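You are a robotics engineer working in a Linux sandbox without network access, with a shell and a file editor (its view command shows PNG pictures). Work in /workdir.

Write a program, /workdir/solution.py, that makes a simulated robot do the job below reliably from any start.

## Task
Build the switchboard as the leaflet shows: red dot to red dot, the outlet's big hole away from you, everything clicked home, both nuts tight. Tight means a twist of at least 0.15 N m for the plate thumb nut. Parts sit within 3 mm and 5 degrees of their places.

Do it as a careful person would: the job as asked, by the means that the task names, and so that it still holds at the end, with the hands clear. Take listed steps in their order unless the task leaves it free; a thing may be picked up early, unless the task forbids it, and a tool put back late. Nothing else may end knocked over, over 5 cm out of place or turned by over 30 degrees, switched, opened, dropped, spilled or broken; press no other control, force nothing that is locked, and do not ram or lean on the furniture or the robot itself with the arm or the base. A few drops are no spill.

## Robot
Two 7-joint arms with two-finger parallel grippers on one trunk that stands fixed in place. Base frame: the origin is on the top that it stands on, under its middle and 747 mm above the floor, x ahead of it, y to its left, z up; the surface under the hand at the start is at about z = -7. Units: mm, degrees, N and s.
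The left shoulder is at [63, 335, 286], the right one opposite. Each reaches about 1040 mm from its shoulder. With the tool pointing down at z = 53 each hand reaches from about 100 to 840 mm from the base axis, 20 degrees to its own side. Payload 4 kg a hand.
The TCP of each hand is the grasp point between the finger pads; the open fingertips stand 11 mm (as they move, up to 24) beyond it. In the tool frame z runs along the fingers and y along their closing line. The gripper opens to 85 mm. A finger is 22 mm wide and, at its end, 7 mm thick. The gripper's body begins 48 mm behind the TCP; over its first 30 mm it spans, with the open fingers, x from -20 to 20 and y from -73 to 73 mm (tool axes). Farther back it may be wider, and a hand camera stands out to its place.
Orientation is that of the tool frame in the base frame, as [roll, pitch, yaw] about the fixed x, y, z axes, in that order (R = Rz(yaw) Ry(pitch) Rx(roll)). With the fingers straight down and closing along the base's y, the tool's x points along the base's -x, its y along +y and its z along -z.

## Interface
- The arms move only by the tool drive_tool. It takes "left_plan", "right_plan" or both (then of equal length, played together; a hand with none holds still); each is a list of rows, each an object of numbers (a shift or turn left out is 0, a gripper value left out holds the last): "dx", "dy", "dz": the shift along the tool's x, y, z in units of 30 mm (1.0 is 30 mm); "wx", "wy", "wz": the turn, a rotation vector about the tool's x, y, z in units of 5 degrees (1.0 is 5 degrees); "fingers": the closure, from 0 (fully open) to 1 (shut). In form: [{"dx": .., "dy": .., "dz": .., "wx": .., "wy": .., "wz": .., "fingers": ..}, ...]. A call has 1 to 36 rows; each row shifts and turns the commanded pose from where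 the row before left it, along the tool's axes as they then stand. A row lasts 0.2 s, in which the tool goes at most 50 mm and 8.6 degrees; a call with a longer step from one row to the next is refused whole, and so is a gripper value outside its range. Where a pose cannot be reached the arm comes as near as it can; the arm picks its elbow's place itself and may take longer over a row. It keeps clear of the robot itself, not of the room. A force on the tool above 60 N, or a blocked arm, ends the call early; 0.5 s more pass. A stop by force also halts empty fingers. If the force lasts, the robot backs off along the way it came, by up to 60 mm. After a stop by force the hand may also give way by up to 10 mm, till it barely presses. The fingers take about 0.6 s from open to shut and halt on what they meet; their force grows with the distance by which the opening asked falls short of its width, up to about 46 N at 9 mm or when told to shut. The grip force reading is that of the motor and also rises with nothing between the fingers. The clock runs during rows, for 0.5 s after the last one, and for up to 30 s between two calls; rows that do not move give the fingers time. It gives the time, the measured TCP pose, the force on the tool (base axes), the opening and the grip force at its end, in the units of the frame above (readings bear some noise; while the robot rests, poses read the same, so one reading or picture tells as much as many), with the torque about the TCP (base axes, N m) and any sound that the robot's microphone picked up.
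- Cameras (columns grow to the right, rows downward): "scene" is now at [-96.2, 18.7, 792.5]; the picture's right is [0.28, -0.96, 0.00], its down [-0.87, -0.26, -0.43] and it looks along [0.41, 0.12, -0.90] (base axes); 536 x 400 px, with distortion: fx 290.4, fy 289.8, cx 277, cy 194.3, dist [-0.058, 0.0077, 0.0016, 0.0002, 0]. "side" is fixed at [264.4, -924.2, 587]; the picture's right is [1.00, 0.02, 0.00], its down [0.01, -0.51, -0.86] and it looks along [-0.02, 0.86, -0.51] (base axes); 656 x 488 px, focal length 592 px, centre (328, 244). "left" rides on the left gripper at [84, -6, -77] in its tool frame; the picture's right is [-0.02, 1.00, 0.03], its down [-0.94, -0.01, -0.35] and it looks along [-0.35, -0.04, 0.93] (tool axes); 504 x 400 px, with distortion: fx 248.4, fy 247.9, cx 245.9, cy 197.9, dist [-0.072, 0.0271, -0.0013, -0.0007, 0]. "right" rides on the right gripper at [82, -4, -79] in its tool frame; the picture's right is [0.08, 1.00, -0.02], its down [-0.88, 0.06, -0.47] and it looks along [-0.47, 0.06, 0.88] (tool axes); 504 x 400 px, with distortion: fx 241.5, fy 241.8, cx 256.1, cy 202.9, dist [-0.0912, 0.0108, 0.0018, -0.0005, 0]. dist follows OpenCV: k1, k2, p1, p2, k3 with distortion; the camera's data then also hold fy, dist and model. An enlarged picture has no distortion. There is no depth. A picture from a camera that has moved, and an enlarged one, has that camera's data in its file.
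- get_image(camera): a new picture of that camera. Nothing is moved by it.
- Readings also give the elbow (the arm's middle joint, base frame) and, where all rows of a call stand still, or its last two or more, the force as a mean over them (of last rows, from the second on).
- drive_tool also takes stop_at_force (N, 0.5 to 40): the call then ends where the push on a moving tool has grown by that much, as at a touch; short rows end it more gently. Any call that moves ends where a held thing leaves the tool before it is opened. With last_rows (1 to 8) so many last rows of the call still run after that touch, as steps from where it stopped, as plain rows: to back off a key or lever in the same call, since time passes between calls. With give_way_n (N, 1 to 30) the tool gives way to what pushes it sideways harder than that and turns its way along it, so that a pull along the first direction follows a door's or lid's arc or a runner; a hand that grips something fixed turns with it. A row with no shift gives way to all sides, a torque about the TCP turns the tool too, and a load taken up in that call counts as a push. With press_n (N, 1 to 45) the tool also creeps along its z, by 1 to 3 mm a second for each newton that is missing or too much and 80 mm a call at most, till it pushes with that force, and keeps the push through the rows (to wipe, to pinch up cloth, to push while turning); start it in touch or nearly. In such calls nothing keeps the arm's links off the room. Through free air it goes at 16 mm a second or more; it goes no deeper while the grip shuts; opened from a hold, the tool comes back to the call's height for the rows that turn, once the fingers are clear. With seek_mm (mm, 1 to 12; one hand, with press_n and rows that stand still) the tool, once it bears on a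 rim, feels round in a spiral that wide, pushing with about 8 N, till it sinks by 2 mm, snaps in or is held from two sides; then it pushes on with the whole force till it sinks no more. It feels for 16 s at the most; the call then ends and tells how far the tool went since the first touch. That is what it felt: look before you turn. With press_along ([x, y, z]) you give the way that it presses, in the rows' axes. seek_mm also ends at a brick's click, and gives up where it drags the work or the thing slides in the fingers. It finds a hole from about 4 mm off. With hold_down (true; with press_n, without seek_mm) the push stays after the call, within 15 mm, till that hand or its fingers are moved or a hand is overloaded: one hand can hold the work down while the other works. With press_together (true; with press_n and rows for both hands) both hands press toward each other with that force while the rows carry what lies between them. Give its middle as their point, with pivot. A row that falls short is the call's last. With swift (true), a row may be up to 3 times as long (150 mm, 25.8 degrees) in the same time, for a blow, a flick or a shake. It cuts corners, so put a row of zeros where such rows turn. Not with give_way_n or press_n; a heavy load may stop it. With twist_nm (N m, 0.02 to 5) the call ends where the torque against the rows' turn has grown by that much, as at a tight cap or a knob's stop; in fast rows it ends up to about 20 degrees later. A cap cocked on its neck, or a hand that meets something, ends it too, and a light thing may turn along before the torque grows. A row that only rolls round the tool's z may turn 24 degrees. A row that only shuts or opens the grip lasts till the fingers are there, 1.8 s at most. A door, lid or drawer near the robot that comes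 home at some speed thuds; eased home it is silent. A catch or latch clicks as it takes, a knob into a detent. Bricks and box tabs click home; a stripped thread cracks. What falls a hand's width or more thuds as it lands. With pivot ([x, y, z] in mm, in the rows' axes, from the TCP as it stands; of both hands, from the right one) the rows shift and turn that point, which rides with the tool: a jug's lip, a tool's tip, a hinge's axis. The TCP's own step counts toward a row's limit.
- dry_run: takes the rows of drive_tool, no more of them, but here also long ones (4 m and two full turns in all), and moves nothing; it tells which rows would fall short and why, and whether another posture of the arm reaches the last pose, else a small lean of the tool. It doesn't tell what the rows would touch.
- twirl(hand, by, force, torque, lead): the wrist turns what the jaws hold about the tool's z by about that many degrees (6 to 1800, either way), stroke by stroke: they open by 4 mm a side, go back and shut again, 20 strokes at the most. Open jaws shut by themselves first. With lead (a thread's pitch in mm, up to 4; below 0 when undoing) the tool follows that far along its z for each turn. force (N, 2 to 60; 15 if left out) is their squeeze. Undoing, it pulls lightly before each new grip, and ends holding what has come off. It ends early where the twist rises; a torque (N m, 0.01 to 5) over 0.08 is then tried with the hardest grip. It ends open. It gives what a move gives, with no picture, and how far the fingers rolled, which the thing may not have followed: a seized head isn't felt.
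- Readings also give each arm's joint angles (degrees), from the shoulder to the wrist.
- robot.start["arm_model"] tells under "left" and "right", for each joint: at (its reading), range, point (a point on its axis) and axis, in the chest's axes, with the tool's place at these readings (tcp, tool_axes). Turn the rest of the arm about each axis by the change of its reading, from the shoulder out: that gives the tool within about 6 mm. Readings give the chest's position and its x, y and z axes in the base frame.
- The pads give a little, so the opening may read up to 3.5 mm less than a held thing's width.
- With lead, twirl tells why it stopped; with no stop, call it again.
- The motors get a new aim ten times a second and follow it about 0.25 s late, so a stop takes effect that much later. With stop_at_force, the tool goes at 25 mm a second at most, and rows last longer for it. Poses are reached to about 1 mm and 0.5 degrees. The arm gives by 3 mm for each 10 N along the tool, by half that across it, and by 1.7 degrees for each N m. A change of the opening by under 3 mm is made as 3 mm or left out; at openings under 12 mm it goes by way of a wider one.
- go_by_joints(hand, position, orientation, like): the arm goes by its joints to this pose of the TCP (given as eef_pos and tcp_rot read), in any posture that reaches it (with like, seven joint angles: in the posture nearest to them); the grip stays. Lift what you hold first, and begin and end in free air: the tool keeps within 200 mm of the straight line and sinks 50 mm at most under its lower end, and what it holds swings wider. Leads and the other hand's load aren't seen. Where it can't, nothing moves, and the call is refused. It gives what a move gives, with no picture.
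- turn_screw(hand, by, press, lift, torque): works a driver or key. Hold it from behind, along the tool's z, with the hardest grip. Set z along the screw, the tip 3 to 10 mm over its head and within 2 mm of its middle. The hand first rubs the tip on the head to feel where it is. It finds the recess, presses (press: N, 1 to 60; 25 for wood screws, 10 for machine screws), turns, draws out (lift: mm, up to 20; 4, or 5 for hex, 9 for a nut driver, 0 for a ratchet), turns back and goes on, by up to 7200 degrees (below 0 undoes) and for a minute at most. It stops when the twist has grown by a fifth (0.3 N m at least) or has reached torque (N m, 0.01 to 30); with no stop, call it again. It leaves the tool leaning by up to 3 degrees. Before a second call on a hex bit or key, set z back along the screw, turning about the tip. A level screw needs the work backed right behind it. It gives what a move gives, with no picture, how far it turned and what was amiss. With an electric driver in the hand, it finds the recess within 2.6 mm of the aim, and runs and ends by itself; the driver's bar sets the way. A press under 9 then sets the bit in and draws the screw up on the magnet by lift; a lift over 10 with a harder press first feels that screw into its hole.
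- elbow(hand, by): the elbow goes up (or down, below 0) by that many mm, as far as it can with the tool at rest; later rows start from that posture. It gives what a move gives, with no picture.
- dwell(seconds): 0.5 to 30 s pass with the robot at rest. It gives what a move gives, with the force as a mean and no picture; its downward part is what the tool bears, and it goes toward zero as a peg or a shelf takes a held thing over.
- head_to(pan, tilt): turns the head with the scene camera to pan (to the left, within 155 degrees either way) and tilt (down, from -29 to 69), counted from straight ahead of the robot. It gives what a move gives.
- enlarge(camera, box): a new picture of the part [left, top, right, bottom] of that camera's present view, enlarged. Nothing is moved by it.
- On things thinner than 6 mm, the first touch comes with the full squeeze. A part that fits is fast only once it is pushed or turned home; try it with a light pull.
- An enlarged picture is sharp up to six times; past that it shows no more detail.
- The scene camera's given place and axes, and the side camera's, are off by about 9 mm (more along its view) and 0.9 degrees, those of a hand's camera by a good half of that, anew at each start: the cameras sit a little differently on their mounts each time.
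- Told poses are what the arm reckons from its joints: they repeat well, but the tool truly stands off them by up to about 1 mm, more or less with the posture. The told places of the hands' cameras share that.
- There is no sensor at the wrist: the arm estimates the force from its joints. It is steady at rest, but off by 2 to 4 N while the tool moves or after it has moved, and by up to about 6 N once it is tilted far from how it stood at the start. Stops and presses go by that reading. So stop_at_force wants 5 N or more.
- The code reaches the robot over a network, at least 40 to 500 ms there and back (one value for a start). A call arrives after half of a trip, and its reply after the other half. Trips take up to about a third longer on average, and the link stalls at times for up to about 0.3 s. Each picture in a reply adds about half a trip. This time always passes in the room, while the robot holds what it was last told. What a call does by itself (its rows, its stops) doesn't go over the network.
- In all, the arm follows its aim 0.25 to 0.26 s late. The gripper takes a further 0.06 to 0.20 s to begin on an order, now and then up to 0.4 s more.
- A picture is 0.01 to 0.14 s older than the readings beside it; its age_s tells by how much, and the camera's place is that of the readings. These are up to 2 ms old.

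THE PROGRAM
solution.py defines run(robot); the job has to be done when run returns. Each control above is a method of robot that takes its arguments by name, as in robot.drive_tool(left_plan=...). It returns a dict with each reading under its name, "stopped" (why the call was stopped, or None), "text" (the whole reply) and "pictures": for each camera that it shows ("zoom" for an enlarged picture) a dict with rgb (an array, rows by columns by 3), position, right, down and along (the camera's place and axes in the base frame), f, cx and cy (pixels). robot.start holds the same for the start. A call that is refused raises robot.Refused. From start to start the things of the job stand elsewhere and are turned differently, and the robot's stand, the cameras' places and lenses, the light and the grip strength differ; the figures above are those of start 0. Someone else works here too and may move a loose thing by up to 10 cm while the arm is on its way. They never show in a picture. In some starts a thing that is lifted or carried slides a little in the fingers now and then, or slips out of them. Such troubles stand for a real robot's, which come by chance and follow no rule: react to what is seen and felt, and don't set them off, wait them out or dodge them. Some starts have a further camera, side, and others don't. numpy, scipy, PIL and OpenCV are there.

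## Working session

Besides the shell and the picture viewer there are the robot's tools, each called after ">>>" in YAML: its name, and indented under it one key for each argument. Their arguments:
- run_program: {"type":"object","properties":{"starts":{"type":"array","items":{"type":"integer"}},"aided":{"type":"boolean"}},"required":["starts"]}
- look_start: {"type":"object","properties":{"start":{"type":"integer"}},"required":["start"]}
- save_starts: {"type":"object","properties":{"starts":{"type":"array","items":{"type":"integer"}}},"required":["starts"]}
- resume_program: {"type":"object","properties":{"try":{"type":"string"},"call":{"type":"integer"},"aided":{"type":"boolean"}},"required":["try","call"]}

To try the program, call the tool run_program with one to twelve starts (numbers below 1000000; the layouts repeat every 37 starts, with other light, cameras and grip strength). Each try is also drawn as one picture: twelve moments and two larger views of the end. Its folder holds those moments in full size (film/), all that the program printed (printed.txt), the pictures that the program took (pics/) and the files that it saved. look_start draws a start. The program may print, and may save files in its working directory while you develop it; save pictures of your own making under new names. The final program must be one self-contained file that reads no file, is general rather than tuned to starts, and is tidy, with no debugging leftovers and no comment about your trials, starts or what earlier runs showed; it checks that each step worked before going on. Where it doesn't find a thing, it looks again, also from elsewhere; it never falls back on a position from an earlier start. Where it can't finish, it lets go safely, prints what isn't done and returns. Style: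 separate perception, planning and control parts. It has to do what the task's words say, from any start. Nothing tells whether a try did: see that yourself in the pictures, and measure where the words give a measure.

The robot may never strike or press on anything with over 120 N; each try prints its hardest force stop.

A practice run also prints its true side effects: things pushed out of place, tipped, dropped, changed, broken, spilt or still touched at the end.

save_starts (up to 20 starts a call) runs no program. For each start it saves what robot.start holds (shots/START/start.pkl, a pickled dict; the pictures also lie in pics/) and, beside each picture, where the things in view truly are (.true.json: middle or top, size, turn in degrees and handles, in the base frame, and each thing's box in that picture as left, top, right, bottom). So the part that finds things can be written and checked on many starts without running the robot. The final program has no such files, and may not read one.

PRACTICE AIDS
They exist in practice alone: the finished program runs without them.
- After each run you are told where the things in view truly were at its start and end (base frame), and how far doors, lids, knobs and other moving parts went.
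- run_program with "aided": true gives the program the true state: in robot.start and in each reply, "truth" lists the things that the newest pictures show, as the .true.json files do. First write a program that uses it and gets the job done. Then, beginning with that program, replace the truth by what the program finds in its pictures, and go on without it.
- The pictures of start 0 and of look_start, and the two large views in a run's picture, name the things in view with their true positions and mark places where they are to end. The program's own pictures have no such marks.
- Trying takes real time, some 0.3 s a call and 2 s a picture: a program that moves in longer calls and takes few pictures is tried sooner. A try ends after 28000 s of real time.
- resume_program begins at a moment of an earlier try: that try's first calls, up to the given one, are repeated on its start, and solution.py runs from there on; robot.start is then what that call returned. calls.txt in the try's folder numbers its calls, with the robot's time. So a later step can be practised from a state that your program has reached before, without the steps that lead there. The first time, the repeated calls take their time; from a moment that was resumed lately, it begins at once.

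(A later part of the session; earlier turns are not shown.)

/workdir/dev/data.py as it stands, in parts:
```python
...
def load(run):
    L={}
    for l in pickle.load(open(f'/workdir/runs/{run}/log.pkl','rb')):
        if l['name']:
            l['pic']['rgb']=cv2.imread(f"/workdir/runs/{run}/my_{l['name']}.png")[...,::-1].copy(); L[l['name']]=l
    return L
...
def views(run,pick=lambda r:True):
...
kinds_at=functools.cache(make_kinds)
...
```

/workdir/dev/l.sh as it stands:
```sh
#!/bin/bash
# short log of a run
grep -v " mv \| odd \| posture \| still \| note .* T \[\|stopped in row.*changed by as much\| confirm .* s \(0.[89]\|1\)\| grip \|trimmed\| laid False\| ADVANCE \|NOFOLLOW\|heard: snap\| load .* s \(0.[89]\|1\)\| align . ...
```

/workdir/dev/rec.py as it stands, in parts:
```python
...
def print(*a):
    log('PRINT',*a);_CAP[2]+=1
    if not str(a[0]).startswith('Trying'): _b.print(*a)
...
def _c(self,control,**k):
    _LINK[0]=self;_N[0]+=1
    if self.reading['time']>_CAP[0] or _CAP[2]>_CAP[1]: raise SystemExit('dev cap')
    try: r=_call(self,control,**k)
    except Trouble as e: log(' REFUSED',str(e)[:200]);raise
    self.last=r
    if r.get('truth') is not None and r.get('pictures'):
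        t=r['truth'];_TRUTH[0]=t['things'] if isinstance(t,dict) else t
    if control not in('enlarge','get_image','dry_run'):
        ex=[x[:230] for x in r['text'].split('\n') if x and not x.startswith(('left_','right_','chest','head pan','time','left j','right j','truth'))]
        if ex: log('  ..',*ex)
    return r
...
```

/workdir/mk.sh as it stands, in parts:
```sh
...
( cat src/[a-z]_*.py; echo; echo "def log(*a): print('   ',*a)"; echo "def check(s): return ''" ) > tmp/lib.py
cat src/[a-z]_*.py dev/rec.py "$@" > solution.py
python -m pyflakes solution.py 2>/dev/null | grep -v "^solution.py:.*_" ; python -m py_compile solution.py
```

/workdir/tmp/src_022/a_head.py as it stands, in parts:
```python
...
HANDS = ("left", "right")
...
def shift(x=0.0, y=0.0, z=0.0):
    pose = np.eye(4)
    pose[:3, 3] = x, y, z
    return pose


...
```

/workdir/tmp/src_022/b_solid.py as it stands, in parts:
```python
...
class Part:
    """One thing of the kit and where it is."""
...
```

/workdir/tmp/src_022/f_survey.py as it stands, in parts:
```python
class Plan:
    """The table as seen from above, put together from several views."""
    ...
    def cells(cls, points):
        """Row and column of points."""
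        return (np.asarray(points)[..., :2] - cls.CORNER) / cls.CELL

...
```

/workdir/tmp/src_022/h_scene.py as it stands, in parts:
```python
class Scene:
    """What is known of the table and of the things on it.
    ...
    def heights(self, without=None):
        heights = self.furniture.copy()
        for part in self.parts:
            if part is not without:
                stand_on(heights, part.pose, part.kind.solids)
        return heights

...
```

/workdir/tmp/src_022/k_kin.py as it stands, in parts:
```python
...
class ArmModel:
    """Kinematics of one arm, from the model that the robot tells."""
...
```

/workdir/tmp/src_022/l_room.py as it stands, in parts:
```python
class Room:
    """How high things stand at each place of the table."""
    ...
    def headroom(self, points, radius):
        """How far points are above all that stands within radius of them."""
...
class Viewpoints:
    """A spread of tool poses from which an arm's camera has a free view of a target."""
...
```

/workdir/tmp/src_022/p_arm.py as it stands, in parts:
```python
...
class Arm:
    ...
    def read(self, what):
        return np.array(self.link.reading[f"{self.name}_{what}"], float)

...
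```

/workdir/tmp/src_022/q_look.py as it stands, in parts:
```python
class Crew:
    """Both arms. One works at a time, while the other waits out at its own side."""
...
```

```bash
cd /workdir && sed -i 's/grep -v " mv /grep -v "stops so far\\| mv /' dev/l.sh && ls runs | tail -8 && grep -m3 "stops so far" runs/022_start8/out.txt | cut -c1-400; dev/l.sh 022_start8 170 | sed -n 1,200p | grep -n "PRINT\|blocked" | head -40
```

```text
020_start3
020_start8
020_start9
021_start0
022_start2
022_start3
022_start8
022_start9
[869 c455]   .. stops so far: 1 stopped in row 4 (left hand): the arm was blocked (arm near the robot's body); the commanded pose is now the measured one
[871 c456]   .. stops so far: 1
[874 c458]   .. stops so far: 1
31:[869 c455] PRINT Trying again: the left arm stopped: stopped in row 4 (left hand): the arm was blocked (arm near the robot's body); the commanded pose is now the measured
44:[1089 c568] PRINT Trying again: the right hand finds no way with the switch.
58:[1291 c667] PRINT Trying again: the switch has shifted.
63:[1324 c687] PRINT Trying again: the switch has shifted.
113:[1742 c940] PRINT Trying again: the nut doesn't go into its place.
117:[1868 c959] PRINT Trying again: the left hand ended 0 mm and 103 degrees short.
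124:[2000 c996] PRINT Trying again: the nut slipped in the right hand.
134:[2298 c1068] PRINT The switchboard is built.
```

```bash
cd /workdir && awk '/ c44[0-9]\]| c45[0-9]\]| c46[0-2]\]/' runs/022_start8/out.txt | sed 's/array//g;s/\[ */[/g;s/  */ /g' | cut -c1-260
```

```text
[838 c440] mv left travel 29 [163.3 -130.2 71.6] err [0.4 -0.2 -0.7] 0.38 [51 36 -13 119 -58 18 -66]
[841 c441] posture left [78 36 22 119 -77 37 -52] err [0. -0.3 -0.5]
[841 c442] confirm [-0. -0.2 0. ] [0. 0. -0.] m 0.68 s 0.97 T [-0. -0.2 -0.9] tilt 90
[844 c444] mv left trim 1 [163. -130.4 45. ] err [0.1 -0.1 -0.3] 0.31 [76 40 19 120 -85 35 -43]
[848 c446] grip 0.1 [0. 0.1 0. ] [0.1 0.7 0.7] 40.7
[851 c448] mv left rise 1 [162.5 -130.1 42. ] err [-0.4 0.2 -0.3] 0.31 [76 40 19 121 -86 36 -42]
[862 c450] mv left travel 28 [166.2 -123.2 43.2] err [-0.3 -0.3 0.2] 0.04 [101 67 -6 77 50 87 -155]
[862 c451] load [-0.1 -0. -0.1] [0. -0.3 -0. ] m 0.74 s 1.00 T [-0.4 -0.4 -0.6] tilt 0
[863 c452] mv left trim 1 [166.5 -122.7 28.4] err [-0. 0.2 -0.6] 0.28 [101 69 -6 77 50 86 -155]
[866 c453] .. stopped in row 10 (left hand): the force on the tool changed by as much as was asked; the commanded pose now lies on the row's line, as far along as the tool got
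[866 c453] laid True [0.2 0.4 0. ] [-0.6 1. 2.4]
[869 c455] .. stops so far: 1 stopped in row 4 (left hand): the arm was blocked (arm near the robot's body); the commanded pose is now the measured one
[869 c455] mv left rise 1 [166.5 -122.7 57.5] err [-0. 0.2 -20.5] 0.39 [102 66 -5 78 50 87 -154]
[869 c455] PRINT Trying again: the left arm stopped: stopped in row 4 (left hand): the arm was blocked (arm near the robot's body); the commanded pose is now the measured one.
[871 c456] .. stops so far: 1
[871 c456] mv left rise 1 [166.7 -122.3 90.8] err [0.2 0.4 0. ] 0.10 [101 62 -7 79 51 90 -153]
[871 c456] ADVANCE switch [180. -118. 9.2] rss 239 cpu 66
[871 c456] move switch left 2.0 final lean 0 w 43 63 togo 0.0
[874 c458] .. stops so far: 1
[874 c458] mv left travel 14 [177.9 -119.2 88.3] err [0.2 -0.4 0.3] 0.27 [54 40 -31 99 27 48 -119]
[877 c459] .. stops so far: 1
[877 c459] posture left [75 36 0 100 0 43 -95] err [0. -0.9 0.3]
[877 c460] confirm [-0. 0. 0.] [0. -0. 0.1] m 0.80 s 1.00 T [-0. 0. -0.8] tilt 0
[878 c461] .. stops so far: 1
[880 c462] .. stops so far: 1
[880 c462] mv left trim 1 [177.9 -118.4 60.3] err [0.3 0.4 -0.7] 0.34 [74 38 0 101 0 39 -94]
```

```bash
cd /workdir && python - <<'E'
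import re
s=open('dev/rec.py').read()
s=s.replace("'left j','right j','truth'))]","'left j','right j','truth','stops so far'))]")
open('dev/rec.py','w').write(s)
E
cat dev/t23.py; dev/l.sh 022_start3 170 | head -60; ls runs/022_start3 | grep -v png
```

```text
from t16 import *
import resource,lib
lib.log=lambda *a:None
for s in map(int,sys.argv[1:]):
    V=views(f'017_start{s}',lambda r:'sweep' in r['tag'] or 'ends_box' in r['tag'] or 'ends_long' in r['tag']);C={}
    f=open(f'/workdir/runs/017_start{s}/views.pkl','rb')
    try:
        while 1: r=pickle.load(f);C[r['arm']]=r['correction']
    except EOFError: pass
    if s==3: C['right']=shift(.7,4.9,2.7)@turn(-.2,.4,.4)
    for v in V: v.pose=v.told@C[v.rec['arm']]
    with_palette(V,9);T=truth(s);S=[v for v in V if 'sweep' in v.rec['tag']];E=[v for v in V if 'ends_box' in v.rec['tag']];L=[v for v in V if 'ends_long' in v.rec['tag']]
    t0=time.time();P=Plan(S,E[0].rec['args'][0][2]-72);sc=rough_scene(P);B=sc.box.pose
    F=Fit(E,make_kinds(1.0)['box'].solids,B,(20,10,3,0,0,3),(16,10,6,3,1.5,0.8),B,0.08);P.level=F.pose[2,3]-46.1*F.scale
    sc=Scene(P,make_kinds(F.scale),F.pose)
    for k,W in zip(sc.missing(True),(L[:4],L[4:])):
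        r=measure_long_part(sc.dress(W),Part(k,shift(z=sc.level+6)@P.locate(k,sc.parts)[1]));sc.note(r)
        tt=[t for t in T if NAME[t['name']]==k.name][0]
        print('  ',k.name,f'm {r.match:.2f} s {r.support:.2f}',apply(r.pose,k.middle)-tt['centre'],round(wrap(heading(r.pose[:3,0])-tt['yaw']),1),round(angle_between(r.pose[:3,2],UP),1),tt['tilt'])
    sc.furnish(P);del V,S,E,L,W
    sc.parts+=[Part(sc.kinds[n],p) for n,p,_ in pickle.load(open(f'tmp/rec{s}.pkl','rb'))]
    import types;st=pickle.load(open(f'runs/017_start{s}/start.pkl','rb'));arms=[]
    class A: pass
    for h,sd in zip(HANDS,(1,-1)):
        a=A();a.name=h;a.side=sd;a.model=ArmModel(st['arm_model'][h],shift(*st['chest position']));a.joints=a.model.postures(sweep_pose(a,20)[None])[0][0];arms.append(a)
    crew=types.SimpleNamespace(arms=arms,scene=sc,working=None)
    for step in STEPS:
        if not sc.loose(step.name): continue
        p=sc.loose(step.name)[0];o=f'{step.name} {p.middle[:2].astype(int)}'
        for k in range(5):
            t0=time.time();m=next(Planner(crew,p,sc.seat(step)).moves(0),None)
            if not m: o+=' NONE';break
            g=m.place@inverse(m.grasp.within);lean=lambda t:round(np.degrees(np.arctan2(t[2,0],-t[2,2])))
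            o+=f' | {m.arm.name[0]} c{m.cost:.0f} w{m.grasp.width:.0f}/{m.grasp.opening:.0f} {lean(m.grasp.pose)}>{lean(g)} {"" if m.final else m.place[:2,3].astype(int)} {time.time()-t0:.1f}s';p.pose=m.place;crew.working=m.arm;m.arm.joints=m.arm.model.postures(g[None])[0][0]
            if m.final: break
        p.pose=sc.seat(step);p.fitted=True;print(o)
    print(sc.box.pose[:2,3],resource.getrusage(0).ru_maxrss//1024)
[236 c133] calib (([1.5, -0.4, -2.4]), ([-0.8, -0.2, -0.3]), ([-5, -7, 2, -1, -1, -1, 0])) (([1.2, 5.9, 2.9]), ([0.1, 0.2, 0.5]), ([-15, 8, -16, -4, 23, -1, -1])) 8.34 0.
[268 c148] box [291.4 168.6 43.8] -96.74 1.0509 0.95
[495 c299] move grid left 6.7 final lean 11 w 59 79 togo 0.0
[522 c315] felt False [0.8 0.1 0.6] [1.5 -0.3 1.3] [-0.2 0.3 0. ]
[525 c317] pressed [1.1 0.2 0.2]
[543 c332] verify grid 2.8 1.2 0.6 m 0.74 s 0.96 T [0.5 -0.1 0.1] tilt 0
[543 c332] ACCEPT grid
[543 c332] move fuse left 28.2 [250.5 -142.5 7.4] lean 0 w 42 62 togo 1.0
[575 c349] move fuse left 9.8 [252. -142. 12.2] lean 28 w 42 62 togo 0.0
[607 c365] move fuse left 5.3 final lean 0 w 42 62 togo 0.0
[632 c381] felt True [-0.3 0.3 11.2] [-0.6 -1.9 -2.1] [0.3 -0. 0. ]
[636 c383] pressed 22 [-0.1 0.5 0.5]
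[636 c383] ACCEPT fuse
[639 c385] move indicator left 9.8 [444. 698. 12.2] lean 21 w 42 62 togo 0.0
[664 c401] move indicator left 5.2 final lean 0 w 42 62 togo 0.0
[688 c417] felt True [0. -0.2 11.5] [-0.6 -0.1 -0.9] [0.1 0.1 0.1]
[692 c419] pressed 22 [0.1 0.2 4.2]
[695 c421] pressed 34 [0. 0.1 0. ]
[695 c421] ACCEPT indicator
[698 c423] move outlet left 7.6 final lean 11 w 42 62 togo 0.0
[726 c440] felt True [-0.7 0.3 2. ] [-0.5 -1. -0.8] [0.1 0.1 0.1]
[730 c442] pressed 22 [-0.6 0.3 1.9]
[733 c444] pressed 34 [-0.5 -0.1 0.6]
[733 c444] ACCEPT outlet
[746 c449] move switch right 13.7 [156. 122. 12.2] lean 28 w 42 62 togo 0.0
[784 c468] move switch right 1.9 final lean 0 w 42 62 togo 0.0
[810 c485] felt True [-0.2 0.1 12.2] [1.6 -0.1 0.6] [0.1 0.3 0.1]
[813 c487] pressed 22 [-0.4 -0.2 1. ]
[813 c487] ACCEPT switch
[816 c489] move switch right 35.1 [516.6 267.1 7.4] lean 21 w 42 62 togo 1.0
[860 c510] move switch left 13.3 [588. 506. 12.2] lean 28 w 42 62 togo 0.0
[891 c525] laid True [0.5 0.1 0.8] [-1.8 -0.4 -2.5]
[894 c527] move switch left 5.0 final lean 11 w 42 62 togo 0.0
[923 c544] felt True [-0.2 -0.1 12. ] [-0.5 -1.8 -1.1] [0.1 0.1 -0.1]
[926 c546] pressed 22 [-0.1 0. 3.9]
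[929 c548] pressed 34 [0.1 0.1 -0.2]
[929 c548] ACCEPT switch
[932 c550] move switch left 37.0 [181.3 650. 7.4] lean 28 w 42 62 togo 1.0
[960 c567] move switch left 11.1 [348. 506. 12.2] lean 28 w 42 62 togo 0.0
[982 c581] laid True [-0.8 -0. 0.6] [-0.2 -1.2 -2.5]
[985 c583] move switch left 5.2 final lean 11 w 42 62 togo 0.0
[1014 c599] felt True [-0.3 0.1 11.4] [0.6 -1.6 -0.7] [0.2 0.1 -0. ]
[1017 c601] pressed 22 [-0. 0.2 0.3]
[1017 c601] ACCEPT switch
[1020 c603] move switch left 11.4 [300. 626. 12.2] lean 28 w 42 62 togo 0.0
[1051 c621] move switch left 4.7 final lean 11 w 42 62 togo 0.0
[1079 c639] felt True [-0. 0.2 10.6] [0.8 -1.2 -2.6] [0.2 0.2 0.1]
[1082 c641] pressed 22 [0.1 0.1 0.1]
[1082 c641] ACCEPT switch
[1085 c643] move switch left 11.6 [156. 650. 12.2] lean 28 w 42 62 togo 0.0
[1110 c657] laid True [0.2 0. 0.3] [1.5 -1.9 -1.3]
[1113 c659] move switch left 5.1 final lean 11 w 42 62 togo 0.0
[1139 c676] felt True [0. 0.5 10.7] [0. -1.2 -0.8] [0.1 0.1 0.1]
[1142 c678] pressed 22 [0. 0.4 -0.1]
[1142 c678] ACCEPT switch
[1155 c683] move bell push right 11.6 [396. -382. 12.2] lean 28 w 42 62 togo 0.0
[1184 c700] move bell push right 3.9 final lean 0 w 42 62 togo 0.0
[1212 c717] felt True [-0.6 -0.1 12.5] [-0.2 1.8 -0.7] [-0.1 -0.1 0.1]
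[1215 c719] pressed 22 [-0.7 -0.1 0.7]
[1215 c719] ACCEPT bell push
calls.txt
film
maps.npz
out.txt
pics
printed.txt
s0296.pkl
s0332.pkl
s0349.pkl
s0365.pkl
s0385.pkl
s0401.pkl
s0423.pkl
s0446.pkl
s0468.pkl
s0489.pkl
s0506.pkl
s0527.pkl
s0550.pkl
s0567.pkl
s0583.pkl
s0603.pkl
s0621.pkl
s0643.pkl
s0659.pkl
s0680.pkl
s0700.pkl
s0721.pkl
solution.py
start.pkl
views.pkl
```

```bash
cd /workdir && cat >> dev/data.py <<'E'
def state(run,call):
    """crew with scene and arms as at the last saved state up to a call"""
    import glob
    f=[g for g in sorted(glob.glob(f'/workdir/runs/{run}/s[0-9]*.pkl')) if int(g[-8:-4])<=call][-1];S=pickle.load(open(f,'rb'));st=pickle.load(open(f'/workdir/runs/{run}/start.pkl','rb'));M=np.load(f'/workdir/runs/{run}/maps.npz')
    sc=Scene.__new__(Scene);sc.level=S['level'];sc.kinds=kinds_at(S['scale']);sc.small_kinds=[k for k in sc.kinds.values() if not k.long];sc.furniture,sc.top,sc.free=M['furniture'],M['top'],M['free']
    sc.parts=[Part(sc.kinds[n],p,f) for n,p,f in S['parts']];sc.lost=[Part(sc.kinds[n],p,f) for n,p,f in S['lost']];sc.box=sc.parts[0];sc.false_places=[];arms=[]
    for h,sd in zip(HANDS,(1,-1)):
        d=S['arms'][h];a=types.SimpleNamespace(name=h,side=sd,model=ArmModel(st['arm_model'][h],shift(*st['chest position'])),joints=d['joints'],aim=d['aim'],pose=d['aim'],width=85,load=None,palette=types.SimpleNamespace(**d['palette']))
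        a.lens=types.SimpleNamespace(pose=d['lens'],eye=d['lens'][:3,3]);arms.append(a)
    c=Crew.__new__(Crew);c.arms=arms;c.scene=sc;c.working=next((a for a in arms if a.name==S['working']),None);return c
def heightmap(sc,out='/workdir/tmp/m.png',marks=()):
    h=sc.heights()-sc.level;im=cv2.applyColorMap((np.sqrt(h.clip(0,300)/300)*255).astype(np.uint8),cv2.COLORMAP_JET);im[~sc.top]//=2
    for m in marks: cv2.circle(im,tuple(Plan.cells(m).astype(int)[::-1].tolist()),4,(255,255,255),1)
    cv2.imwrite(out,im[::-1,::-1][100:620,150:1000])
E
cat > dev/t32.py <<'E'
from data import *
c=state('022_start3',300);sc=c.scene;room=Room(sc)
V=views('022_start3',lambda r:'inspect_long' in r['tag'] and r['id']<300)
for v in V: print(v.id,v.rec['arm'],v.rec['args'])
for t in ([410,35,sc.level+18],[410,35,sc.level+26]):
    t=np.array(t);print(room.headroom(t,2),[len(Viewpoints(a,room,t,(200,340)).poses) for a in c.arms])
heightmap(sc,marks=[t])
E
export OMP_NUM_THREADS=1; python dev/t32.py; grep -n "c1[5-7][0-9]\]" runs/022_start3/out.txt | cut -c1-200
```

```text
151 left (array([451.54, 492.68,  13.3 ]), 130)
154 left (array([451.54, 492.68,  13.3 ]), 130)
158 left (array([428.46, 199.32,  13.3 ]), 130)
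161 left (array([428.46, 199.32,  13.3 ]), 130)
293 right (array([ 388.46, -260.68,   13.3 ]), 130)
296 right (array([ 388.46, -260.68,   13.3 ]), 130)
-81.99999756799482 [0, 0]
-73.99999756799482 [0, 0]
66:[279 c150]  mv left travel 7 [526.1 509.1 240.2] err [0.1 0.6 1. ] 0.24 [ -38   43  -16   61   -6   93 -154]
67:[282 c153]  mv left travel 9 [430.8 641.4 160.9] err [-0.4  0.5  0.7] 0.11 [ -75   41  -25   90  -19   60 -109]
68:[288 c156]  mv left travel 27 [373.6 158.3 197.5] err [0.3 0.1 0. ] 0.04 [-43  32 -75 117  16  44 -38]
69:[292 c157]  posture left [  8  13   0 119 -29  49   9] err [0.8 0.7 0.6]
70:[295 c160]  mv left travel 9 [383.8 291.4  97.6] err [0.3 0.9 0.1] 0.21 [ -2  28   9 119 -29  47   1]
71:[295 c161] note grid [440.5 345.6   9.5] 0 m 0.80 s 0.98 T [0.5 0.6 0.5] tilt 0
72:[295 c161] odd [161.4 548.   -4.7] 0.85
73:[295 c161] odd [ 148.7 -281.7   -4.7] 0.85
74:[295 c161] odd [268.4 489.8  -4.7] 0.85
75:[295 c161] odd [159.4 407.7  -4.7] 0.85
76:[295 c161] odd [291.8 423.7  -4.7] 0.85
77:[295 c161] odd [315.4 614.7  -4.7] 0.85
78:[295 c161] odd [168.5 137.1  -4.7] 0.84
79:[295 c161] odd [ 265.2 -120.6   -4.7] 0.84
80:[295 c161] odd [ 382.6 -341.5   -4.7] 0.83
81:[295 c161] odd [522.5 387.4  -4.7] 0.83
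82:[295 c161] odd [106.4 183.6  -4.7] 0.82
83:[295 c161] odd [ 145.  -137.1   -4.7] 0.74
84:[295 c161] odd [ 266.8 -258.7   -4.7] 0.69
85:[295 c161] odd [92.8 42.  -4.7] 0.68
86:[295 c161] odd [437.9 315.9  -4.7] 0.48
87:[295 c161] odd [443.4 381.7  -4.7] 0.44
88:[295 c161] odd [838.8 365.9  -4.7] 0.44
89:[295 c161] odd [795.9   9.7  -4.7] 0.43
90:[295 c161] odd [455.5 465.4  -4.7] 0.4
91:[295 c161] odd [432.4 242.2  -4.7] 0.4
92:[295 c161] odd [  61.4 -400.2   -4.7] 0.39
93:[295 c161] odd [754.2 -76.2  -4.7] 0.34
94:[295 c161] odd [ 412.4 -245.7   -4.7] 0.34
95:[295 c161] odd [806.   63.7  -4.7] 0.32
96:[306 c163]  mv left travel 12 [290.1 557.8 157.9] err [-0.1  0.6  0.5] 0.23 [ -2  21  40 118  -1  49 -26]
97:[309 c164]  posture left [-32  18   1 117  14  51 -44] err [-0.5  0.3  0.6]
98:[312 c167]  mv left travel 10 [418.7 512.3 144.7] err [0.4 0.6 0.1] 0.13 [-15  34  -5  97  25  67 -33]
99:[312 c168] note switch [310.6 614.4   6.8] 89 m 0.77 s 0.94 T [-0.4  0.4 -0.2] tilt 90
100:[316 c170]  mv left travel 13 [194.2 499.6 197.1] err [0.3 0.3 0.3] 0.18 [-24   7  10 125  12  62 -68]
101:[320 c173]  mv left travel 12 [302.2 424.  145.6] err [0.  0.6 0.2] 0.21 [-11  19  -8 123  20  54 -50]
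102:[320 c174] note regulator [158.4 550.8  16.4] 0 m 0.82 s 0.95 T [ 0.4  0.8 -0.6] tilt 0
103:[325 c176]  mv left travel 12 [301.9 441.6 197.1] err [1.  0.6 0.3] 0.11 [-13  16   3 113   7  68 -82]
104:[328 c179]  mv left travel 12 [409.9 365.1 145.7] err [ 0.8 -0.1  0.4] 0.26 [ -3  30 -11 104  18  65 -56]
```

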